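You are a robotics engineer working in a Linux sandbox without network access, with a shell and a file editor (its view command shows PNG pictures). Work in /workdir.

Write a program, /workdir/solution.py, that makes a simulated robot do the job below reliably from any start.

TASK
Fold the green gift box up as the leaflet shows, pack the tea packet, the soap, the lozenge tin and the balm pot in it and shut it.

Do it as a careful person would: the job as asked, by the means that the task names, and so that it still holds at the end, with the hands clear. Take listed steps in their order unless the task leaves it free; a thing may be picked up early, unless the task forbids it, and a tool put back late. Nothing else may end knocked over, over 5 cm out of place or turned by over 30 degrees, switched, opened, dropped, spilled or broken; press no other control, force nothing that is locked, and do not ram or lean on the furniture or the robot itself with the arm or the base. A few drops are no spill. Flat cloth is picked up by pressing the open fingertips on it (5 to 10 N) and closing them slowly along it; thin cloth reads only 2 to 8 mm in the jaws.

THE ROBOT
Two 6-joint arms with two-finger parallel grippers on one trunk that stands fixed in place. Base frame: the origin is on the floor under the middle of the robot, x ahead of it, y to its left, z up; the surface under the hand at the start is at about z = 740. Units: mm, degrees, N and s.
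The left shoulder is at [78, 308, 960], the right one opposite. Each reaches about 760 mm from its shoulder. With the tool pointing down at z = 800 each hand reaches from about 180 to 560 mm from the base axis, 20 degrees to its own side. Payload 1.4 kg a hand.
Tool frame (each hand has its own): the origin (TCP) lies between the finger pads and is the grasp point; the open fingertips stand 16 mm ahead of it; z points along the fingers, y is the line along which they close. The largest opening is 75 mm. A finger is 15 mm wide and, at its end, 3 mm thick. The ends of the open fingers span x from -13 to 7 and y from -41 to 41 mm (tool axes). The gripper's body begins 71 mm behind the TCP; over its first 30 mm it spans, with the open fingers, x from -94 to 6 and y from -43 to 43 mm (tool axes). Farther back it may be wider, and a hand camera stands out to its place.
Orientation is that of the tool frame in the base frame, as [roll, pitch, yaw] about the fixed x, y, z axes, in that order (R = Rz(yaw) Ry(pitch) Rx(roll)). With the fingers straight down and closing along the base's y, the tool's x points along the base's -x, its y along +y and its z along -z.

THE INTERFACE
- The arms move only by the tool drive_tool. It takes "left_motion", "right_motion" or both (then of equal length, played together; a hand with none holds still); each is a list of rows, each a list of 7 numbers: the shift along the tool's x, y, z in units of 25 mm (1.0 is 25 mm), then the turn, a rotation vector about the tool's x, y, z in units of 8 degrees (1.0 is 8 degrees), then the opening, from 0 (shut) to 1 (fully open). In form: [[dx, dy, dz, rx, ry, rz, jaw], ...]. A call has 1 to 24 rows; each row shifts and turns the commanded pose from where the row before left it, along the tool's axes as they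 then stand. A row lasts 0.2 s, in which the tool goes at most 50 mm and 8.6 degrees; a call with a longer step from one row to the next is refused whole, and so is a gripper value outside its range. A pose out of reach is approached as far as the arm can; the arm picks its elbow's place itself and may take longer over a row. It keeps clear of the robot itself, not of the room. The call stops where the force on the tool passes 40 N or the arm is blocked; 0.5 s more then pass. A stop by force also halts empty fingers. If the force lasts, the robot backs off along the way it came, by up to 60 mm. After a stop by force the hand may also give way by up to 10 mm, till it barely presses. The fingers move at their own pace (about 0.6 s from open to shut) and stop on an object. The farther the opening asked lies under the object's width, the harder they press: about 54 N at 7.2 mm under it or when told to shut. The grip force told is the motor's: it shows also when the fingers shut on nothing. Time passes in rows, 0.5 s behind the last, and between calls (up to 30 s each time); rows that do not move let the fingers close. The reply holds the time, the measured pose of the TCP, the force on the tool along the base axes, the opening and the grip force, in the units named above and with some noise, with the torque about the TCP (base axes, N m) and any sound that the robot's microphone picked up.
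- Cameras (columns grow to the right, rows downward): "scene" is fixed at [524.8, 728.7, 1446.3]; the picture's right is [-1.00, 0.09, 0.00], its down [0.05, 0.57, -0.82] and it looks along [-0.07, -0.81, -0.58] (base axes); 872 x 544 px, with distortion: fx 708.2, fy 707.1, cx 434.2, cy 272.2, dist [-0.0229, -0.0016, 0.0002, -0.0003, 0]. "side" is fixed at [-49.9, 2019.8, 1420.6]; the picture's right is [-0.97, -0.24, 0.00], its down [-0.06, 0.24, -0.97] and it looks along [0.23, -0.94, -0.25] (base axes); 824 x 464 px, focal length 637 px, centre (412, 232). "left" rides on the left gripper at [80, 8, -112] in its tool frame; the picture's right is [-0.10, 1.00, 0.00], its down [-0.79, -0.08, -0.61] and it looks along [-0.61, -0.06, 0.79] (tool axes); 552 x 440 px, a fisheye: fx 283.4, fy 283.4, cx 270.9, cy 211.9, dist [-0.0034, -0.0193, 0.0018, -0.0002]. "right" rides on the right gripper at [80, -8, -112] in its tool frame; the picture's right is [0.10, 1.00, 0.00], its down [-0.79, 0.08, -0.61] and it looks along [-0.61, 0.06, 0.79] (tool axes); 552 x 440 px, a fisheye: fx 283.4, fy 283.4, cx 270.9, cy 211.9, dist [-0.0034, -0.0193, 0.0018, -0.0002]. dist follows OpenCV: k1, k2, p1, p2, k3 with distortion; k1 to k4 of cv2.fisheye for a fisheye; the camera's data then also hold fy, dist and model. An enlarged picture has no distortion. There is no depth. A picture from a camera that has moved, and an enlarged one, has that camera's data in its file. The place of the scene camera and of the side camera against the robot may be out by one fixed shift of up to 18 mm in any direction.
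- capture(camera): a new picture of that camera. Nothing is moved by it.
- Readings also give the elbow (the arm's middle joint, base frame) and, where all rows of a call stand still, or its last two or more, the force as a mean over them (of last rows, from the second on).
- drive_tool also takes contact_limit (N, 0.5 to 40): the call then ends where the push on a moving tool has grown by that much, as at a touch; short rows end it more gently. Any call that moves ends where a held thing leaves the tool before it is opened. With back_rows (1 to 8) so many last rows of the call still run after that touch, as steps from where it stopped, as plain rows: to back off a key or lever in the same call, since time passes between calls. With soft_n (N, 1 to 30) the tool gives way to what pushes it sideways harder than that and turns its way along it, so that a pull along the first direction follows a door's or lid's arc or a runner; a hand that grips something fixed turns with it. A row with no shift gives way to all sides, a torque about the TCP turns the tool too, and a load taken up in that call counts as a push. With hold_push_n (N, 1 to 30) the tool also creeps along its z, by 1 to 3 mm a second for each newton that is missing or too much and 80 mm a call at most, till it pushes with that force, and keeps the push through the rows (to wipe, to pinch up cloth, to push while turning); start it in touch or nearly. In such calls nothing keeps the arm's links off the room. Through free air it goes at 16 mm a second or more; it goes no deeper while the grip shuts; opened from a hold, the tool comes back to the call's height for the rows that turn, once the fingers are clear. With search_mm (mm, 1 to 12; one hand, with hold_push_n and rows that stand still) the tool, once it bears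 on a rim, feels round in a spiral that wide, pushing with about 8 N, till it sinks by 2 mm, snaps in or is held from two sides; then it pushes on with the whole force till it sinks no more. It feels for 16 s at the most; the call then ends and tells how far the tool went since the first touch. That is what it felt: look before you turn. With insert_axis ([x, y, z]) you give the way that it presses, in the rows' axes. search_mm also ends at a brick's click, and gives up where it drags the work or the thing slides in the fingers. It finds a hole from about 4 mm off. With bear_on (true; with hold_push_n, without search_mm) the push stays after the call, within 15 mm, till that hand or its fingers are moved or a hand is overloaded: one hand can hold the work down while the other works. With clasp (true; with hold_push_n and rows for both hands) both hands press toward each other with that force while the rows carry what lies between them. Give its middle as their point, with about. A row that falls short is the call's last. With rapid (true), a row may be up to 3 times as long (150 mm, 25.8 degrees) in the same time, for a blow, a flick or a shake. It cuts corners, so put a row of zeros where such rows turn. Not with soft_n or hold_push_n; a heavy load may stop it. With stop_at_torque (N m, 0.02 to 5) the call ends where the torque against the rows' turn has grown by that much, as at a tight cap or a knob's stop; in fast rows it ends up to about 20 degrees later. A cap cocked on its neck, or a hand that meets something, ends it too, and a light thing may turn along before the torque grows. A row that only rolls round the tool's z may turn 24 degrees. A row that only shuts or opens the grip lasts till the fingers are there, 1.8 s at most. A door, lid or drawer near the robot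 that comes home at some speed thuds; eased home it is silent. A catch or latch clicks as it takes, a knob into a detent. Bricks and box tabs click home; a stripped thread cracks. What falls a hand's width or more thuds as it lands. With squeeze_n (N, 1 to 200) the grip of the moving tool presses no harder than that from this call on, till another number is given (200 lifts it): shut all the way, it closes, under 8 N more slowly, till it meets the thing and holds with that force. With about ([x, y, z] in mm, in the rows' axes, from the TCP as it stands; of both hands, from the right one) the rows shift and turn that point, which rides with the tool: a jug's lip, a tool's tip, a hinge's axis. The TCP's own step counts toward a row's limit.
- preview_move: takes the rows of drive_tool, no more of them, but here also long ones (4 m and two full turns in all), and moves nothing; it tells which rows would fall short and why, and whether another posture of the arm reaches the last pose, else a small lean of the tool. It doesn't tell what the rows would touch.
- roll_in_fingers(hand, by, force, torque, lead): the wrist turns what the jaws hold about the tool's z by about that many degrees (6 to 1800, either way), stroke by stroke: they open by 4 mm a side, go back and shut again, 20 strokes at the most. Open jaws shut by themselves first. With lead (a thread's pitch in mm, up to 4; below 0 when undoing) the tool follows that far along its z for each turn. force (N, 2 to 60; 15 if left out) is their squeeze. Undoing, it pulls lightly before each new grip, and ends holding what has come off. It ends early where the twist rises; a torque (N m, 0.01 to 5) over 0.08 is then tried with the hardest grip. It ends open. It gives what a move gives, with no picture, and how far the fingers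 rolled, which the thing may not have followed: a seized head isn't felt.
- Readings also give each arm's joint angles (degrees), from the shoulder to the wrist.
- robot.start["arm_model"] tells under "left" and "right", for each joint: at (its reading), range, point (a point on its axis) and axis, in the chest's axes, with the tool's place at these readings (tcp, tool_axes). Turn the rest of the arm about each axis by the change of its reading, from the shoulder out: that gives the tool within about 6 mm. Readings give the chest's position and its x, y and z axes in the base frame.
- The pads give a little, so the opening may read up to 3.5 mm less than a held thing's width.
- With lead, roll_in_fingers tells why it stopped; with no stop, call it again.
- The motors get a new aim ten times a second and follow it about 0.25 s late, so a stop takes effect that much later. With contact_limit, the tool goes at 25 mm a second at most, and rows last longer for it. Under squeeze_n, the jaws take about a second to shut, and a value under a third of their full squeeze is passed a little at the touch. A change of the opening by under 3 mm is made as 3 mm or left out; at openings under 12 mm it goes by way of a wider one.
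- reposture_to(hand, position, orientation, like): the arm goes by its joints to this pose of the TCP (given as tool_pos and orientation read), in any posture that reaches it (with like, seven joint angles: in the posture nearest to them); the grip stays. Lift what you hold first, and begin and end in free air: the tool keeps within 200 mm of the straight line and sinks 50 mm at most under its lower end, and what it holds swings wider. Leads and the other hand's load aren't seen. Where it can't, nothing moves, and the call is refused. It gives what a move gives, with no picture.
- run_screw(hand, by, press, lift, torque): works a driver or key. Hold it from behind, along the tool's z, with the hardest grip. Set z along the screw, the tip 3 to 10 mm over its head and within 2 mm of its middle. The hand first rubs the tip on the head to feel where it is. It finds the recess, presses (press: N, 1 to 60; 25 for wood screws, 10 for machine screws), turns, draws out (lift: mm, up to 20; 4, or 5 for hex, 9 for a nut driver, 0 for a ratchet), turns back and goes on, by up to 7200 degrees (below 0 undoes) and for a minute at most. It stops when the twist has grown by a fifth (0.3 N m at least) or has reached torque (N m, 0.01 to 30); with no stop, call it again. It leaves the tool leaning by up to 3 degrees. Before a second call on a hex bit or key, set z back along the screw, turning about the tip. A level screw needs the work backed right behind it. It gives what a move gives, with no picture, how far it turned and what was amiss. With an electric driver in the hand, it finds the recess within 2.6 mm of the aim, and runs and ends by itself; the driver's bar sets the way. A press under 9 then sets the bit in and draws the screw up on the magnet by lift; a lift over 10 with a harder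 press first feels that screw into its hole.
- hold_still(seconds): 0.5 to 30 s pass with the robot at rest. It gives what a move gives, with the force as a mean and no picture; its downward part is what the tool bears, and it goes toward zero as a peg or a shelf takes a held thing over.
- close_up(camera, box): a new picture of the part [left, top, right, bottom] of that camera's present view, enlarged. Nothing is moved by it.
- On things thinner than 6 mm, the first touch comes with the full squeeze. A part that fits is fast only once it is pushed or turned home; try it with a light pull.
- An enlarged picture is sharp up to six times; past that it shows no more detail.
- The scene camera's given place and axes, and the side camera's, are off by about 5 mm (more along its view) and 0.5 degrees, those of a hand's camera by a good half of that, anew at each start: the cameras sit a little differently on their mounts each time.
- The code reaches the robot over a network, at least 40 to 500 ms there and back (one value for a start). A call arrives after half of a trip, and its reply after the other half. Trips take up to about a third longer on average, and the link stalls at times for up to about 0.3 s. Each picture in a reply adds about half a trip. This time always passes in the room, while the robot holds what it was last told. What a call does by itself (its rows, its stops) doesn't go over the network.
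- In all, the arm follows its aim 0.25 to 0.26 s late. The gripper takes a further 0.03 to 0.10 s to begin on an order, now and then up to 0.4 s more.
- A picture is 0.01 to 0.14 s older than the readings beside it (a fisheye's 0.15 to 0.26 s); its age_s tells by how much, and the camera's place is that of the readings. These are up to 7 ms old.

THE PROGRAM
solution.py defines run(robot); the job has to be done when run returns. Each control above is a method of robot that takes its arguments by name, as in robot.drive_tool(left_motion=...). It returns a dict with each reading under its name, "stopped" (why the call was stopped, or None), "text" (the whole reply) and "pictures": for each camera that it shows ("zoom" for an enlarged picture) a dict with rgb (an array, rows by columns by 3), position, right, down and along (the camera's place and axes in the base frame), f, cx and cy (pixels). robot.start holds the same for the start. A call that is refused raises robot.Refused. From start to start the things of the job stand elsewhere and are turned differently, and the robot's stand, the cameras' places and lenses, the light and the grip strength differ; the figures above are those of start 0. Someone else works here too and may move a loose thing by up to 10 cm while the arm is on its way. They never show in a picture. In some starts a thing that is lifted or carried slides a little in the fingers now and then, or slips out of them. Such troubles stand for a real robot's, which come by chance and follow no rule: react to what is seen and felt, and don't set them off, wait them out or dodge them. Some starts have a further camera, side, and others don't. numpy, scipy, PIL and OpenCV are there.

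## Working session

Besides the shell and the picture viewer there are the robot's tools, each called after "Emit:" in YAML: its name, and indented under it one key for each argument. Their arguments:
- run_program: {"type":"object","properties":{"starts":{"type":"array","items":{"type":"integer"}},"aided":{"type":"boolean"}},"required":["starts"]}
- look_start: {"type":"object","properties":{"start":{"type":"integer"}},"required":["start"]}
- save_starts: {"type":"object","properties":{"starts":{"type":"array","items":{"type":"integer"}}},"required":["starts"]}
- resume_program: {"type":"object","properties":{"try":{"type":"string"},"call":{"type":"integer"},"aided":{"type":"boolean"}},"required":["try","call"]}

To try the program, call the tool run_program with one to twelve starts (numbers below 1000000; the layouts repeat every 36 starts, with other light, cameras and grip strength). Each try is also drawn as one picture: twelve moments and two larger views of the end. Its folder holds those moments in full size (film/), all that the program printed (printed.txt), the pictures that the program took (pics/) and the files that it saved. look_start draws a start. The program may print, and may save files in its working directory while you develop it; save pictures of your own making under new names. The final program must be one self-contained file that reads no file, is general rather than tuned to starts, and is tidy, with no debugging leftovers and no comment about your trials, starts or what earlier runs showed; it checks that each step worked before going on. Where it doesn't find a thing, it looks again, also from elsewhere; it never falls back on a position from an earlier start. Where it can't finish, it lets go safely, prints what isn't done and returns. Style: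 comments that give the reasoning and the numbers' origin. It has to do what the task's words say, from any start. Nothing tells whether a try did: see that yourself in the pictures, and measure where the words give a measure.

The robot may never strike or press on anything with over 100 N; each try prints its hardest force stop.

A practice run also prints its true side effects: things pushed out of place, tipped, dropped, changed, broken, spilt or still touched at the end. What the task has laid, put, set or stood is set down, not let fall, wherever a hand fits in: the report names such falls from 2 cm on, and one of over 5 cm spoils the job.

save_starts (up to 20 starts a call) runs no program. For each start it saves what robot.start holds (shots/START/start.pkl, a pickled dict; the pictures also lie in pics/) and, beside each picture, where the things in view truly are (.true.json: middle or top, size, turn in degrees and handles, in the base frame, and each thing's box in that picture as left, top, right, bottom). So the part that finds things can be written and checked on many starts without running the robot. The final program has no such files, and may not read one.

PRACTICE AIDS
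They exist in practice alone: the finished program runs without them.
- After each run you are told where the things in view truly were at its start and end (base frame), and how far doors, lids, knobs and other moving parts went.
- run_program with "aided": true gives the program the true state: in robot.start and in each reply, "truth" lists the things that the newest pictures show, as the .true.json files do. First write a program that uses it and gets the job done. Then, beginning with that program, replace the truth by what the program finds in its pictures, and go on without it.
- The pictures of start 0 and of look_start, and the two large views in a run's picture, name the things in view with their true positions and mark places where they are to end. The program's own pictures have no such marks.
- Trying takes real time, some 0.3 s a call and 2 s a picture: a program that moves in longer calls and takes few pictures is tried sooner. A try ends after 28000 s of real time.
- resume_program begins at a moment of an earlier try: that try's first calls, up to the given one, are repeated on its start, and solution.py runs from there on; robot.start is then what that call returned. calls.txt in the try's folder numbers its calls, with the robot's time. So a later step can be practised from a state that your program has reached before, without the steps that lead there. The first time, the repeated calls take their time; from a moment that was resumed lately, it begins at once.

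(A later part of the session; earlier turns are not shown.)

```bash
cd /workdir/src; cat e_bench.py
```

```text
# --------------------------------------------------------------------------
# The workplace: looking, getting about, and keeping the box within reach
# --------------------------------------------------------------------------

X, Y = np.eye(3)[:2]
WALL = 48.4   # the box's height


def pad(side, width):
    """The tip of one finger's pad (tool axes); side is +1 or -1 along the tool's y."""
    return TIP + [0, side * width / 2, 0]


def hand(point, closing, pointing=-UP, at=TIP):
    """The tool's pose with its point `at` at a point, and its y and z as given."""
    x = unit(np.cross(closing, pointing))
    return frame(x, np.cross(unit(pointing), x), unit(pointing), point) @ shift(*-np.asarray(at))


def down(toward, tilt):
    """The direction that leans from straight down toward a level one."""
    return toward * sin(tilt) - UP * cos(tilt)


def stand(foot, toward, tilt, width, side, press=0.0):
    """One fingertip at `foot`; the other lies `toward` from it, raised by a tilt of the hand."""
    at = pad(-side, width)
    return Way(hand(foot, side * down(toward, tilt + 90), down(toward, tilt), at), width, -press * UP, at)


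def bearing(way, press):
    """Way points that land on a way point lightly, and then press."""
    return [way._replace(force=-part * UP) for part in (0, 3, 3, press)]


def leaning(arm, point, roll=0.0, least=0):
    """The most upright open hand that the arm can hold at a point, leaning away from the shoulder."""
    out = arm.outward(point)
    upright = hand(point, turn(UP * (90 + roll))[:3, :3] @ out)
    poses = np.array([turn(np.cross(out, UP) * tilt, point) @ upright for tilt in range(least, 61, 5)])
    return Way(poses[np.minimum(arm.slack(poses), 30).argmax()], WIDE)


class Bench:
    """The robot at the table. Way points are in the box's axes unless a method says otherwise."""

    def __init__(self, robot):
        self.rig = Rig(robot)
        self.left, self.right = self.rig.arms
        self.box = Tracker(self.rig)
        self.lying = {}   # where each of the goods was last seen outside the box
        self.packed = set()
        self.board = None   # the middle of the board on which the goods lie
        self.rims = self.bounds = None   # the lines round the free part of the table

    def at(self, x, y, z=0.0):
        """A point of the box in the base frame."""
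        return apply(self.box.pose, (x, y, z))

    def clearance(self):
        """A height at which the fingertips pass over the box and the goods."""
        return max(self.box.outline()[:, 2].max(), TABLE + 30) + 40

    def go(self, arm, way):
        """Travel to a way point in the base frame."""
        self.rig.move(arm, *self.rig.route(arm, way, self.clearance()), speed=45)

    def play(self, arm, *ways, **options):
        self.rig.move(arm, *(placed(self.box.pose, way) for way in ways), **options)

    def hover(self, arm, way, most=20):
        """Go above a way point with open fingers, and check that no corner is over `most` mm off."""
        way, before = placed(self.box.pose, way), self.box.outline()
        self.go(arm, lifted(way._replace(jaw=WIDE), self.clearance() - way.pose[2, 3]))
        self.look(arm)
        if np.linalg.norm(self.box.outline() - before, axis=1).max() > most:
            raise Setback("the box is not as it was seen before")

    def land(self, arm, way):
        """Come down to a way point that is still in free air."""
        self.rig.settle(arm)
        self.play(arm, way, speed=25)
        self.rig.settle(arm)

    def park(self, arm):
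        """Take a hand out of the other's way and out of the scene camera's view of the work."""
        rest = leaning(arm, arm.points[0] * [1, 1, 0] + [230, 60 if arm is self.left else -130, TABLE + 200])
        if gap(arm.way.pose, rest.pose)[0] > 1:
            self.go(arm, rest)

    def view(self, arm, target, roll=0.0, tilt=0, height=110.0):
        """Bring the hand's camera to where it looks at a point of the base frame."""
        # The camera looks ahead by about 35 degrees, and 560 mm is an easy reach.
        back = max(0.7 * (height - 110), np.linalg.norm((target - arm.points[0])[:2]) - 560)
        point = target + UP * height - arm.outward(target) * back
        point[0] = max(point[0], BODY[0, 0] + 90)   # the fingers are that broad
        self.go(arm, leaning(arm, point, roll, tilt))

    def glance(self, *arms, scene=False):
        """Bring the box's state up to date without moving; False where it isn't found."""
        if self.box.look(*arms, scene=scene):
            return True
        self.box.expect_place(doubt=40)   # someone may have moved it by 100 mm
        return self.box.look(*arms, scene=True)

    def look(self, *arms, scene=False):
        """Glance at the box; where that fails, search for it from above."""
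        if self.glance(*arms, scene=scene):
            return
        self.withdraw()
        for roll in (0, 70, -70):
            self.view(self.right, self.at(0, 60), roll, height=220)
            if self.box.look(self.right, scene=True):
                raise Setback("the box had to be searched for")
        raise Trouble("the box is lost from sight")

    def withdraw(self):
        """Let go and take both hands away."""
        for arm in self.rig.arms:
            free = Way(arm.pose, min(WIDE, max(20, arm.width + 8)))
            rise = max(0.0, self.clearance() - free.pose[2, 3])
            for ahead in (0, 30):   # close to the trunk a hand can only rise away from it
                with suppress(Setback):
                    self.rig.move(arm, free, free, placed(shift(ahead, 0, rise), free), speed=20)
                    break
        for arm in self.rig.arms:
            with suppress(Setback):
                self.park(arm)

    def achieve(self, done, action, tries):
        """Repeat an action until it is seen to have worked."""
        for _ in range(tries):
            if done():
                return
            try:
                action()
            except Setback as setback:
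                print("Trying again:", setback)
                self.withdraw()
                self.box.expect_place(doubt=15)
                with suppress(Setback):
                    self.view(self.right, self.at(0, 30), height=170)
                    self.look(self.right, scene=True)
        if not done():
            raise Trouble(f"it did not come right in {tries} tries")

    def overviews(self):
        """Pairs of pictures, a hand's from above and the scene camera's, that cover the table."""
        self.park(self.left)
        self.park(self.right)
        scene = self.box.capture()
        for arm, y, roll in ((self.left, 100, 0), (self.right, -120, 0), (self.left, 200, -40),
                             (self.right, 20, 40), (self.right, -300, 0)):
            self.park(self.other(arm))
            self.view(arm, np.array([440, y, TABLE]), roll, height=220)
            yield [self.box.capture(arm), scene]

    def locate(self, *goods):
        """Find goods that lie anywhere before the robot."""
        for pictures in self.overviews():
            found = {good.name: find_good(pictures, good, np.array([420, 0, BOARD]), 380, self.board)
                     for good in goods}
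            self.lying.update({name: pose for name, pose in found.items() if pose is not None})
            goods = [good for good in goods if found[good.name] is None]
            if not goods:
                return
        raise Trouble(f"the {goods[0].name} is not to be seen")

    def survey(self):
        """Find the blank, the goods and the free part of the table."""
        box = self.box
        if not any(box.find_flat_blank(picture) > 0.3 and box.learn([picture])
                   for pictures in chain([[box.capture()]], self.overviews()) for picture in pictures):
            raise Trouble("the blank is not to be seen")
        # Views in several postures of the wrists teach the hands' errors.
        pictures = []
        for arm, views in ((self.right, ((0, 120, 0, 0), (60, 0, 75, 0), (60, 180, -75, 25))),
                           (self.left, ((60, -170, 0, 0), (0, -150, -60, 0)))):
            self.park(self.other(arm))
            for x, y, roll, tilt in views:
                with suppress(Setback):
                    self.view(arm, self.at(x, y), roll, tilt)
                    self.look(arm, scene=bool(roll))   # a hand's first view may be 40 mm off the scene's
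                    pictures += box.latest
        self.locate(*GOODS)
        # The board is under 200 mm long: what lies far from the rest is a cloth of the same colour.
        self.board = np.median([pose[:3, 3] for pose in self.lying.values()], 0)
        for good in GOODS:
            if np.linalg.norm(self.lying[good.name][:3, 3] - self.board) > 130:
                self.locate(good)
        self.park(self.left)
        box.place_cameras(*pictures)
        self.rims, self.bounds = find_room(pictures, box.outline(), np.array([*self.lying.values()])[:, :3, 3])

    def other(self, arm):
        return self.left if arm is self.right else self.right

    def slack(self, places, plan):
        """For each place of the box, the millimetres to spare in reach and room.

        A plan gives for each arm the way points that it has to reach.
        """
        def inside(points, planes):
            return (planes @ places @ np.c_[points, np.ones(len(points))].T).min((1, 2))

        slacks, low = [self.headroom(places)], []
        # The leaflet, an A3 sheet 265 mm high, leans back by 27 degrees.
        leaflet = self.bounds[:1] * cos(27) + np.r_[UP, -TABLE] * sin(27)
        for arm, ways in plan.items():
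            for way in ways:
                slacks += [arm.slack(places @ way.pose, placed(self.box.pose, way)),
                           inside(apply(way.pose, BALLS[:, :3]), leaflet) - 10,
                           inside(apply(way.pose, [arm.cross]), leaflet) - 70]   # a motor stands out that far
                tips = apply(way.pose, [pad(side, way.jaw + 10) for side in (1, -1)])
                low += [tip for tip in tips if tip[2] < 10]
        # Flaps may hang over the table's edge; the base, the lid's middle and fingertips may not.
        return np.min([*slacks, inside([*corners((-70, 70), (-70, 70), [0]), (0, 250, 0), *low], self.rims),
                       inside([*self.shape(), *low], self.bounds)], 0)

    def shape(self):
        """The corners of all panels, in the box's axes."""
        return apply(inv(self.box.pose), self.box.outline())

    def headroom(self, places):
        """The slack between raised flaps and the shoulders' beam, under which only flat card passes."""
        raised = [(*corner, 1) for corner in self.shape() if corner[2] > 40]
        return off_body(np.reshape(raised, (-1, 4)) @ places[:, :3].mT).min(1, initial=np.inf) - 10

    def best_place(self, slack, grips):
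        """The nearest place with ample slack that the box can be moved to, and that slack."""
        here = best = self.box.state[Tracker.PLACE]
        for xs, ys, turns in ((range(-180, 181, 12), range(-300, 301, 20), range(-100, 101, 5)),
                              (range(-9, 10, 3), range(-15, 16, 3), range(-4, 5, 2))):
            spots = best + corners(xs, ys, turns if grips else [0])
            # The later steps all need the lid to point more or less to the robot's right.
            spots = spots[(spots[:, 2] == here[2]) | (np.abs(wrap(spots[:, 2] - 175)) < 65)]
            room = self.slack(lying(*spots.T), {})
            spots = spots[room >= min(0, room.max() - 15)]
            places = lying(*spots.T)
            spare = slack(places)
            if grips:
                holds = np.max([self.right.slack(places @ way.pose) for way in grips], 0)
                spare = np.min([spare, holds + 10, self.headroom(lying(*(spots + here).T / 2)) + 10], 0)
            index = (np.minimum(spare, 25) - 0.03 * np.linalg.norm((spots - here) * [1, 1, 2], axis=1)).argmax()
            best = spots[index]
        return places[index], spare[index]

    def arrange(self, *needs):
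        """Move the box, if need be, to where one plan of each need can be carried out.

        A need is a dict of plans. Gives the key of the first need's best plan.
        """
        def slack(places):
            return np.min([np.max([self.slack(places, plan) for plan in need.values()], 0) for need in needs], 0)

        for least in (6, 0, 0):   # more moves where the first has fallen short
            here = self.box.pose[None]
            if slack(here) >= least:
                break
            grips = [way for way in self.handles() if self.right.slack(here @ way.pose) > 0]
            goal, spare = self.best_place(slack, grips)
            if spare < slack(here) + (4 if grips else 8):   # a smaller gain is lost in the move's own error
                break
            self.carry(goal, grips) if grips else self.slide(goal)
        return max(needs[0], key=lambda key: min(20, self.slack(self.box.pose[None], needs[0][key])))

    def slide(self, goal):
        """Draw the blank over the table under a fingertip, which cannot turn it."""
        arm, box = self.right, self.box
        across = np.cross(UP, arm.outward(self.at(0, 30))) @ box.pose[:3, :3]
        way = stand(np.array([0, 30, HALF]), across, 0, 10, 1)
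        self.go(arm, placed(box.pose, lifted(way, 70)))
        self.land(arm, lifted(way, 8))
        # The pad grips the card better than the table does, which takes 0.75 of the press.
        force = 6 * (0.75 * unit((goal - box.pose)[:3, 3]) - UP)
        self.play(arm, *bearing(way, 6))
        self.rig.move(arm, *(placed(pose, way)._replace(force=force) for pose in (box.pose, goal)), speed=12)
        box.expect_place(shift(*(arm.pose - arm.way.pose)[:3, 3]) @ goal, 15)
        self.rig.move(arm, Way(arm.pose), lifted(Way(arm.pose, WIDE), 100))
        self.look(arm, scene=True)

    def handles(self):
        """Ways for the open hand to stand astride a raised side, the nearer side first."""
        height = 28 if self.packed else 18   # above the goods
        return [Way(hand(PANELS[fold].hinge + height * UP, side * X, down(Y, tilt)), 40)
                for fold in ("right side", "left side") if self.box.angle(fold) > 70
                for tilt in (0, 15, -15) for side in (1, -1)]

    def carry(self, goal, grips):
        """Move the box by one of its sides."""
        arm, box = self.right, self.box
        free = max(grips, key=lambda way: min(10, *arm.slack(np.array([box.pose, goal]) @ way.pose)))
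        self.park(self.left)
        self.hover(arm, free)
        self.land(arm, free)
        self.play(arm, free._replace(jaw=0), squeeze_n=20)
        self.rig.move(arm, placed(goal, free._replace(jaw=0)), speed=15, spin=4)
        box.expect_place(goal, 12)
        self.play(arm, free, free, lifted(free, 40), lifted(free._replace(jaw=WIDE), 90))
        self.look(arm, scene=True)
```

```bash
cd /workdir/src; cat a_core.py
```

```text
"""Fold the gift box, pack the four goods and shut it."""
import re
from collections import namedtuple
from contextlib import suppress
from itertools import chain

import cv2
import numpy as np
from scipy.optimize import least_squares
from scipy.spatial.transform import Rotation

TABLE = 740.0   # height of the table top, from the task
HALF = 0.8      # half the card's thickness: the jaws read 1.6 mm on it
UP = np.array([0.0, 0.0, 1.0])


class Trouble(Exception):
    """A step could not be done; the text says why."""


class Setback(Trouble):
    """A move went wrong in a way that another try may mend."""


# --------------------------------------------------------------------------
# Poses (4 x 4 matrices; mm and degrees)
# --------------------------------------------------------------------------

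def unit(v):
    v = np.asarray(v, float)
    return v / (np.linalg.norm(v, axis=-1, keepdims=True) + 1e-12)


def sin(degrees):
    return np.sin(np.radians(degrees))


def cos(degrees):
    return np.cos(np.radians(degrees))


def acos(value):
    return np.degrees(np.arccos(np.clip(value, -1, 1)))


def asin(value):
    return 90 - acos(value)


def heading(x, y):
    return np.degrees(np.arctan2(y, x))


def wrap(degrees, period=360.0):
    return (degrees + period / 2) % period - period / 2


def shift(x, y, z):
    pose = np.eye(4)
    pose[:3, 3] = x, y, z
    return pose


def turn(vector, about=(0, 0, 0)):
    """The turn by a rotation vector about a point."""
    pose = np.eye(4)
    pose[:3, :3] = cv2.Rodrigues(np.radians(np.asarray(vector, float)))[0]
    pose[:3, 3] = about - pose[:3, :3] @ about
    return pose


def lying(x, y, yaw):
    """The pose of card on the table, or a stack of them."""
    pose = np.tile(shift(0, 0, TABLE + HALF), np.shape(yaw) + (1, 1))
    pose[..., 0, :] = np.stack([cos(yaw), -sin(yaw), 0 * yaw, x], -1)
    pose[..., 1, :] = np.stack([sin(yaw), cos(yaw), 0 * yaw, y], -1)
    return pose


def turn_of(pose):
    return Rotation.from_matrix(pose[:3, :3]).as_rotvec(degrees=True)


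def frame(x, y, z, origin=(0, 0, 0)):
    """The pose with these axes, made square since given axes are rounded."""
    u, _, v = np.linalg.svd(np.column_stack([x, y, z]))
    pose = shift(*origin)
    pose[:3, :3] = u @ v
    return pose


def inv(pose):
    return np.linalg.inv(pose)


def apply(pose, points):
    return np.asarray(points, float) @ pose[:3, :3].T + pose[:3, 3]


def between(a, b, part):
    pose = a @ turn(turn_of(inv(a) @ b) * part)
    pose[:3, 3] += (b - a)[:3, 3] * part
    return pose


def gap(a, b):
    """Distance and angle between two poses."""
    return np.linalg.norm((b - a)[:3, 3]), np.linalg.norm(turn_of(inv(a) @ b))


def nudge(values, about=(0, 0, 0)):
    """A small shift (first three values) and turn (last three)."""
    return shift(*values[:3]) @ turn(values[3:], about)


def twists(points, directions):
    """Per degree about each axis: how the origin shifts, and the turn in radians."""
    spin = np.radians(np.atleast_2d(directions))
    return np.hstack([np.cross(points, spin), spin])


def nudge_twists(about):
    return np.vstack([np.eye(3, 6), twists(about, np.eye(3))])


# --------------------------------------------------------------------------
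# The arms
# --------------------------------------------------------------------------

TIP = np.array([3.0, 0.0, 16.0])   # foremost point of the rounded fingertips
WIDE = 75.0                        # largest opening
# Balls round the hand (tool axes; middle and radius): camera, wrist, and the three corners of
# each open finger. They and the next corner are fitted to the answers of preview_move.
BALLS = np.array([(84, 0, -121, 19), (-46, 0, -154, 29), *(
    (x, side * y, z, radius) for x, y, z, radius in ((0, 36, 11, 6), (-13, 40, -59, 26), (-85, 48, -64, 15))
    for side in (1, -1))])
# The upper front corners of the beam that bears the shoulders, and of what stands on it.
BODY = np.array([(164, 432, 862), (125, 360, 1000)])
WORK = np.array([400.0, -200.0, TABLE])   # any point amid the work: pivot of corrections

# A point of a path: the tool's true pose, the opening (None: as before), and
# the force that the point `at` of the tool is to exert there.
Way = namedtuple("Way", "pose jaw force at", defaults=(None, (0, 0, 0), TIP))


def placed(pose, way):
    """A way point that is given in the axes of `pose`, in the axes outside it."""
    return way._replace(pose=pose @ way.pose, force=pose[:3, :3] @ way.force)


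def lifted(way, height):
    """The way point in free air that far above a given one."""
    return Way(shift(0, 0, height) @ way.pose, way.jaw, at=way.at)


def off_body(points):
    """How far points are from the robot's own body."""
    return np.linalg.norm(np.maximum(0, np.abs(points[..., None, :]) - BODY), axis=-1).min(-1)


class Arm:
    """One arm: its kinematics, its errors, and what it was last told."""

    JOINTS = [0, 1, 3, 4, 5, 6]   # the third of the seven readings is always zero
    # Nm per radian, from the joints' lag against the force read while pressing:
    # 80 and 10 in the motors, less a tenth for the links' own give.
    STIFFNESS = np.array([73.0, 73, 72, 9.5, 8.8, 8.8])
    # Degrees by which friction leaves each joint short of its command.
    FRICTION = np.array([0.2, 0.35, 0.3, 0.3, 0.2, 0.25])
    # Facing ahead with the upper arm upright and the hand straight down.
    SQUARE = np.array([0.0, 0, 90, 90, 90, 0])

    def __init__(self, name, start):
        self.name = name
        model = start["arm_model"][name]
        chest = np.round(start["chest position"])
        self.home = np.array(model["at"])[self.JOINTS]
        self.limits = np.array(model["range"], float)[self.JOINTS].T
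        self.limits[0, 2] = 24   # the elbow is straight at 14; keep some bend in hand
        self.limits[1, 3] = 81   # the wrist may meet its stop 7 degrees before the given one
        self.points = np.array(model["point"])[self.JOINTS] + chest
        self.axes = unit(np.array(model["axis"])[self.JOINTS])
        self.tool = frame(*model["tool_axes"], np.array(model["tcp"]) + chest)
        tool, (_, shoulder, elbow, wrist, cross, _), axes = self.chain(self.SQUARE)
        self.mirror = np.sign(axes[0, 2])   # the left arm's joints count the other way round
        self.shoulder = shoulder - self.points[0]
        self.links = np.linalg.norm(elbow - shoulder), np.linalg.norm(wrist - elbow), wrist[2] - cross[2]
        self.crook = heading(*(wrist - elbow)[::2])
        self.cross = apply(inv(tool), wrist - UP * self.links[2])   # where the last two axes meet
        self.offsets = np.zeros(6)   # true joint angles less their readings
        self.footing = np.eye(4)     # what is left of the error beside those
        self.note(start)
        self.restart()
        self.jaw = min(WIDE, self.width)

    def chain(self, joints):
        """The tool's pose, and a point and the direction of each joint's axis."""
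        pose, points, axes = np.eye(4), [], []
        for point, axis, angle in zip(self.points, self.axes, joints - self.home):
            points.append(apply(pose, point))
            axes.append(pose[:3, :3] @ axis)
            pose = pose @ turn(axis * angle, point)
        return pose @ self.tool, np.array(points), np.array(axes)

    def solve(self, pose):
        """Joint angles for a pose, or for a stack of them, whatever their limits.

        Past its limit the elbow's angle only tells what is missing: the other joints are those for the limit.
        """
        upper, fore, drop = self.links
        x, y, z = (pose[..., :3, :3] @ self.cross + pose[..., :3, 3] - self.points[0]).T
        facing = heading(x, y)
        ahead = Rotation.from_rotvec(np.multiply.outer(-facing, UP), degrees=True)
        pitch, lean, roll = (ahead * Rotation.from_matrix(pose[..., :3, :3] * [-1, 1, -1])
                             ).as_euler("YXZ", degrees=True).T
        out = np.hypot(x, y) + drop * sin(pitch) - self.shoulder[0]
        up = z + drop * cos(pitch) - self.shoulder[2]
        span = np.hypot(out, up)
        bend = acos((span ** 2 - upper ** 2 - fore ** 2) / (2 * upper * fore))
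        elbow = bend + self.crook - np.maximum(0, span - upper - fore)
        bend = np.maximum(bend, self.limits[0, 2] - self.crook)
        lift = heading(up, out) - heading(upper + fore * cos(bend), fore * sin(bend))
        return np.stack([self.mirror * facing, lift, elbow, pitch - lift - bend - self.crook + 180,
                         90 - self.mirror * lean, -self.mirror * roll], -1)

    def joints_at(self, pose):
        """Joint angles for a pose that the tool is read to have, which may be a little beyond the model's reach."""
        joints = self.solve(pose)
        joints[2] = max(joints[2], self.limits[0, 2])
        return joints

    def note(self, reply):
        """Take in the readings of a reply."""
        self.reading = shift(*reply[self.name + "_tool_pos"])
        self.reading[:3, :3] = Rotation.from_euler(
            "xyz", reply[self.name + "_orientation"], degrees=True).as_matrix()
        self.joints = self.joints_at(self.reading)
        self.width = reply[self.name + "_gripper_width"]
        self.grip = reply[self.name + "_finger_force"]
        self.force = np.array(reply[self.name + "_wrist_force"])

    def restart(self):
        """At the start and after a stop the commanded pose is the measured one."""
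        self.command = self.reading
        self.drag = np.zeros(6)   # the friction that the command makes up for
        self.way = Way(self.pose)

    def level_with(self, part):
        """At rest in free air: put that part of the tool's lag down to the command.

        Rows are relative and the command itself is never told, so this both
        keeps the reckoning of it true and makes the next move take out the lag.
        """
        self.command = between(self.command, self.chain(self.joints + self.drag)[0], part)

    @property
    def pose(self):
        return self.footing @ self.chain(self.joints + self.offsets)[0]

    def posture(self, pose):
        """The joints' readings at which the tool truly has a pose."""
        return self.solve(inv(self.footing) @ pose) - self.offsets

    def levers(self, way):
        """Each joint's torque (N m) per newton along each axis."""
        pose, points, axes = self.chain(self.joints_at(way.pose))
        return np.cross(axes, apply(pose, way.at) - points) / 1000

    def strain(self, way):
        """The joints are springs: degrees to command beyond their place for a force."""
        return np.degrees(self.levers(way) @ way.force / self.STIFFNESS)

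    def slack(self, poses, load=None):
        """About how many millimetres the tool could stray from each pose within the arm's limits.

        These bind the command, which under the force of a way point `load` lies beyond the pose.
        """
        joints, strain = self.posture(poses), self.strain(load) if load else 0.0
        margins = np.minimum(joints + np.minimum(strain, 0) - self.limits[0],
                             self.limits[1] - joints - np.maximum(strain, 0))
        margins[..., 2] -= 12   # a nearly straight elbow's friction is read as a large force
        return np.minimum((margins * [3, 3, 1, 3, 3, 3]).min(-1), self.body_gap(joints + strain))

    def body_gap(self, joints):
        """What the hand keeps from the robot's own body in a posture, or in a stack of them."""
        balls = apply(self.tool, BALLS[:, :3])
        for point, axis, angle in zip(self.points[::-1], self.axes[::-1], (joints - self.home).T[::-1]):
            back = Rotation.from_rotvec(np.multiply.outer(-angle, axis), degrees=True).as_matrix()
            balls = (balls - point) @ back + point
        return (off_body(balls) - BALLS[:, 3]).min(-1)

    def reaches(self, way):
        return self.slack(way.pose, way) > 2.5   # the error of the fitted balls

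    def outward(self, point):
        """The level direction from this arm's shoulder to a point."""
        return unit((point - self.points[0]) * [1, 1, 0])

    def aim(self, way):
        """Go on to a way point; gives the pose to command for it."""
        joints = self.posture(way.pose)
        self.drag = np.clip(self.drag + joints - self.posture(self.way.pose), -self.FRICTION, self.FRICTION)
        self.way, self.jaw = way, way.jaw
        # The robot keeps even the command off its body, so close to that a push has to be weaker.
        commands = np.clip(joints + self.drag + np.outer(np.linspace(1, 0.6, 9), self.strain(way)), *self.limits)
        return self.chain(commands[(self.body_gap(commands) > 5).argmax()])[0]

    def row(self, pose):
        """The row of drive_tool that takes the command on to a pose."""
        step, self.command = inv(self.command) @ pose, pose
        return np.r_[step[:3, 3] / 25, turn_of(step) / 8, np.clip(self.jaw / WIDE, 0, 1)].tolist()

    def steps(self, ways, speed, spin):
        """Way points one row apart, at most `speed` mm and `spin` degrees."""
        last, steps = self.way._replace(jaw=self.jaw), []
        for way in ways:
            way = way._replace(jaw=last.jaw if way.jaw is None else way.jaw)
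            far, angle = gap(last.pose, way.pose)
            # The joints take up a load at different paces: over 6 N a row the tip skids.
            push = np.linalg.norm(np.subtract(way.force, last.force))
            count = max(1, int(np.ceil(max(far / speed, angle / spin, push / 6) - 1e-6)))
            for part in np.arange(1, count + 1) / count:
                steps.append(Way(between(last.pose, way.pose, part), *(
                    np.multiply(a, 1 - part) + np.multiply(b, part) for a, b in zip(last[1:], way[1:]))))
            last = way
        return steps


class Rig:
    """Moves the arms along paths given as true poses."""

    def __init__(self, robot):
        self.robot = robot
        self.left, self.right = (Arm(name, robot.start) for name in ("left", "right"))
        self.arms = (self.left, self.right)
        self.clicks = 0   # as heard by the microphone

    def note(self, reply):
        for arm in self.arms:
            arm.note(reply)
        self.clicks += reply["text"].count("click")

    def wait(self, seconds):
        self.note(self.robot.hold_still(seconds=seconds))

    def move(self, arm, *ways, **options):
        self.move_both({arm: ways}, **options)

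    def move_both(self, paths, speed=40.0, spin=8.0, holding=False, **options):
        """Play the arms' paths together; a stop is a setback."""
        steps = {arm: arm.steps(ways, speed, spin) for arm, ways in paths.items()}
        rows, step_of_row, aims = {arm: [] for arm in paths}, [], []
        for index in range(max(map(len, steps.values()))):
            aims.append({arm: arm.aim(ways[:index + 1][-1]) for arm, ways in steps.items()})
            # The interface refuses rows of over 50 mm or 8.6 degrees.
            parts = 1 + int(max(np.divide(gap(arm.command, aims[-1][arm]), (49, 8.5)).max() for arm in paths))
            step_of_row += [index] * parts
            for arm in paths:
                rows[arm] += [arm.row(between(arm.command, aims[-1][arm], 1 / left)) for left in range(parts, 0, -1)]
        for first in range(0, len(step_of_row), 24):
            motions = {arm.name + "_motion": rows[arm][first:first + 24] for arm in paths}
            reply = self.robot.drive_tool(**motions, **options)
            self.note(reply)
            short = re.search(r"out of reach.*?row (\d+)", reply["text"])
            slip = re.search(r"row (\d+).*left the tool", reply["text"])
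            if reply["stopped"]:
                idle = {arm: [arm.way] for arm in self.arms if np.any(arm.way.force)}
                for arm in self.arms:
                    arm.restart()
                if holding or not slip:
                    raise Setback(reply["stopped"])
                # Card that gives way between the fingers is told as lost, too.
                done = step_of_row[:first + int(slip[1])][-1] + 1
                rest = {arm: ways[done:] or ways[-1:] for arm, ways in steps.items()}
                return self.move_both({**idle, **rest}, speed, spin, **options)
            if short:
                # Here the command stays about where that row left it: under a load, far beyond the tool.
                last = step_of_row[:first + int(short[1])][-1]
                for arm, ways in steps.items():
                    arm.command, arm.way = aims[last][arm], ways[:last + 1][-1]
                for arm in self.arms:
                    if not np.any(arm.way.force):
                        arm.restart()
                raise Setback("a hand fell short of its way")

    def settle(self, arm, **options):
        """In free air: take out what the tool still lies off its way point."""
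        for _ in range(3):
            if gap(arm.pose, arm.way.pose)[0] < 1.5:
                return
            arm.level_with(0.75)   # the rest may be friction, which changes sign
            self.move(arm, arm.way, **options)

    def route(self, arm, goal, height):
        """From rest in free air: way points up to `height`, across and down to the goal."""
        arm.level_with(1.0)
        ends = [shift(0, 0, max(0.0, height - pose[2, 3])) @ pose for pose in (arm.way.pose, goal.pose)]
        here, there = np.clip(arm.solve(np.array(ends)), *arm.limits)
        ways = [Way(ends[0])] if ends[0][2, 3] > arm.way.pose[2, 3] + 1 else []
        # Turning as the joints would keeps the wrist's roll within its range.
        count = 1 + int(np.abs(there - here).max() / 40)
        for part in np.arange(1, count + 1) / count:
            pose = arm.chain(here + (there - here) * part)[0]
            if ends[0][2, :3] @ ends[1][2, :3] > cos(3):   # equally tilted ends: a load stays level
                up = pose[:3, :3] @ ends[1][2, :3]
                pose = turn(unit(np.cross(up, UP)) * acos(up[2])) @ pose
            pose[:3, 3] = between(*ends, part)[:3, 3]
            ways.append(Way(pose, goal.jaw))
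        return ways + [goal]
```

```bash
cd /workdir; sed -n 68,100p runs/086_start128/calls.txt | cut -c1-260; ls runs/086_start128 runs/086_start128/film | head -80
```

```text
68 93.5 s drive_tool
69 95.7 s drive_tool
70 97.9 s drive_tool
71 101.2 s drive_tool
72 101.3 s capture
73 101.4 s close_up
74 105.3 s drive_tool
75 106.1 s drive_tool
76 108.0 s drive_tool
77 109.3 s drive_tool
78 110.1 s drive_tool
79 111.5 s drive_tool
80 116.9 s drive_tool
81 117.7 s drive_tool
82 119.2 s drive_tool
83 119.3 s capture
84 119.4 s close_up
85 120.1 s capture
86 120.2 s close_up
87 122.0 s drive_tool
88 123.2 s drive_tool
89 124.2 s drive_tool
90 126.5 s drive_tool
91 128.0 s drive_tool
92 128.1 s capture
93 128.2 s close_up
94 131.6 s drive_tool
95 131.6 s capture
96 131.7 s close_up
97 137.2 s drive_tool
98 137.2 s capture
99 137.3 s close_up
runs/086_start128:
calls.txt
ck_19.pk
ck_34.pk
ck_47.pk
ck_57.pk
ck_73.pk
film
film.png
g0018b.pk
g0018l.pk
g0018s.pk
g0018t.pk
k0001.pk
k0004.pk
k0007.pk
k0011.pk
k0014.pk
k0021.pk
k0034.pk
k0036.pk
k0047.pk
k0049.pk
k0057.pk
k0059.pk
k0073.pk
k0084.pk
k0086.pk
k0093.pk
k0096.pk
k0099.pk
log.txt
pics
printed.txt
solution.py

runs/086_start128/film:
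00_0s.png
01_8s.png
02_20s.png
03_26s.png
04_38s.png
05_52s.png
06_70s.png
07_82s.png
08_93s.png
09_108s.png
10_123s.png
11_137s.png
```

View /workdir/runs/086_start128/film.png

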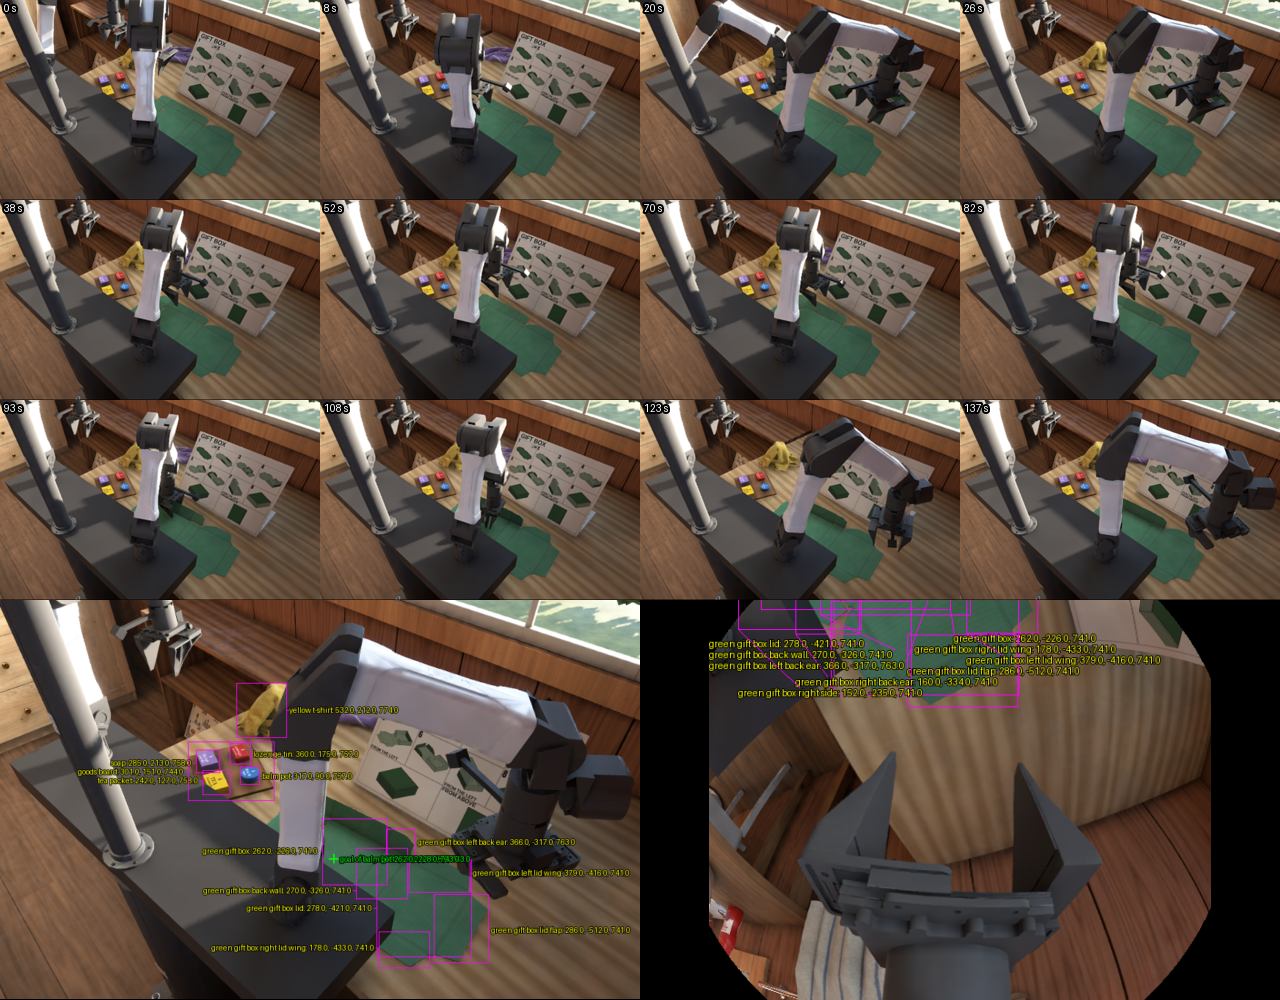

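```bash
cd /workdir/src; A=1 ./lg 086.128 73 86 | cut -c1-330; for s in 56 92; do ./l2 086.$s | grep -E "slide|carry|NOTE|!!" | cut -c1-200; done
```

```text
== 086_start128
73  look rs  314/404 258 -210 185  # ls:66
84  look rs FAILED 0/0 279 -516 185  PLACE [ 261.9 -226.3  184.9] # ls:66
86  look rs FAILED 0/0 279 -516 185  PLACE [ 261.9 -226.3  184.9] # ls:66
73 slide 263,-494,185 !! the box is lost from sight
73 flatten ls !! the box is lost from sight
TROUBLE the box is lost from sight
end 99 137.2 real 221
8  NOTE right hand row 18 (row 18: the arm would meet the robot's body; short by 7.0 mm and 7.0 degrees) J -8 -16 143 37 85 8
60 carry 311,-174,169 | 318 -172 170
83 carry 348,-174,172 | 352 -171 172
102 carry 340,-399,171 | 345 -395 171
112 carry 312,-501,171 | 317 -500 171
202 carry 305,-379,164 | 310 -378 163
228 carry 333,-173,169 | 343 -173 169
253 carry 342,-163,169 | 352 -163 169
290 carry 339,-166,168 | 348 -165 168
376 carry 347,-109,169 | 358 -110 169
405 carry 338,-103,158 | 347 -104 158
463  NOTE heard: click, click
479 carry 331,-335,165 | 342 -336 166
528 carry 368,-251,179 | 377 -254 179
550 carry 372,-50,180 | 381 -53 180
561 carry 360,-131,180 | 370 -131 180
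8  NOTE right hand row 16 (row 16: the arm would meet the robot's body; short by 5.0 mm and 5.0 degrees) J -7 -15 143 38 85 5
66 carry 303,-523,169 | 308 -519 169
162 carry 255,-498,145 | 266 -497 146
186 carry 333,-187,169 | 342 -187 169
212 carry 346,-165,169 | 354 -163 169
232 carry 343,-164,167 | 352 -162 168
256 carry 343,-162,167 | 352 -160 168
294 carry 340,-164,163 | 349 -164 164
347 carry 305,-124,133 | 312 -124 133
356 carry 307,-117,128 | 318 -117 128
380 carry 306,-117,128 | 314 -117 129
402 carry 308,-119,127 | 317 -121 127
423 carry 308,-126,126 | 317 -124 126
442 carry 346,-118,157 | 356 -118 158 fro:51 top:48 inn:49
492  NOTE heard: click, click
499 carry 338,-123,162 | 348 -125 163 fro:90 top:83 inn:96 TAB -68.9 -0.20
523 carry 330,-338,164 | 346 -338 165
570 carry 325,-486,140 | 338 -487 141
582 carry 324,-493,139 | 332 -490 140
597  NOTE right hand row 1 (row 1: joint 6 at its end ; short by 4.0 mm and 1.0 degrees) J -70 8 131 36 89 -117
570 pinch rw !! a hand fell short of its way
628 carry 314,-530,135 | 323 -529 136
667 carry 298,-512,143 | 308 -513 143
693 carry 294,-543,131 | 304 -545 131
761 pack lozenge tin !! the lozenge tin is not between the fingers
823 carry 326,-233,172 | 336 -236 171
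834 carry 349,-192,178 | 358 -195 178
```

```bash
cd /workdir/src; grep -nE "^(7[3-9]|8[0-4]) " ../runs/086_start128/log.txt | cut -c1-300; grep -l "slide" ../runs/0[78]*/log.txt | wc -l; for f in ../runs/0[78]*/log.txt; do r=$(echo $f | sed -E 's/.*runs\/([0-9]+)_start([0-9]+).*/\1.\2/'); ./l2 $r | grep -E " slide " | sed "s/^/$r /" | cut -c1-120; done
```

```text
22:73  look rs  314/404 258 -210 185  # ls:66
24:84  look rs FAILED 0/0 279 -516 185  PLACE [ 261.9 -226.3  184.9] # ls:66
29:73 slide 263,-494,185 !! the box is lost from sight
30:73 flatten ls !! the box is lost from sight
36
071.57 22 slide 436,-301,159 | 435 -287 158
071.59 22 slide 440,-264,170 | 441 -260 172
071.74 61 slide 436,-259,150 | 445 -252 152
073.62 22 slide 477,-265,202 | 488 -263 205
073.62 75 slide 479,-279,198 | 494 -276 201
073.63 22 slide 451,-288,184 | 456 -285 187
073.64 61 slide 452,-257,178 | 447 -262 179
073.66 22 slide 435,-282,195 | 421 -282 196
073.67 58 slide 450,-195,213 | 454 -194 215
073.68 46 slide 319,-140,109 | 316 -150 110
073.68 478 slide 236,-83,120 !! a hand fell short of its way
073.68 484 slide 236,-83,120 !! a hand fell short of its way
073.70 22 slide 477,-322,184 | 476 -305 186
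073.70 60 slide 469,-224,184 | 462 -229 185
073.71 47 slide 403,-329,183 | 425 -312 185
073.77 50 slide 428,-293,142 | 428 -294 145
075.56 42 slide 283,-174,184 | 296 -168 183
075.72 22 slide 417,-286,190 | 424 -295 190
075.73 22 slide 451,-237,197 | 459 -240 199
075.75 22 slide 470,-280,158 | 465 -279 160
075.75 583 slide 567,-331,114 | 526 -328 114
075.78 22 slide 459,-230,171 | 461 -225 172
075.79 22 slide 456,-265,208 | 455 -265 211
076.56 43 slide 279,-164,184 | 290 -168 184
076.79 22 slide 456,-265,208 | 453 -263 211
076.80 633 slide 623,-92,116 | 548 -108 111
076.81 22 slide 440,-263,165 | 443 -256 166
076.83 49 slide 438,-276,139 | 429 -280 142
076.84 41 slide 452,-271,143 | 455 -269 146
076.85 22 slide 405,-282,189 | 408 -283 188
081.86 48 slide 478,-298,161 | 504 -285 161
081.86 84 slide 472,-298,161 | 494 -290 163
081.87 22 slide 443,-260,164 | 440 -253 162
081.88 22 slide 457,-242,202 | 448 -246 203
081.89 22 slide 421,-251,164 | 432 -247 163
081.90 22 slide 393,-270,170 | 418 -270 168
081.93 24 slide 434,-299,159 | 432 -284 159
081.94 22 slide 471,-241,213 | 468 -241 215
081.95 22 slide 440,-263,170 | 445 -262 171
081.96 34 slide 468,-238,201 | 478 -230 202
085.92 46 slide 288,-168,184 | 287 -183 184
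086.128 73 slide 263,-494,185 !! the box is lost from sight
```

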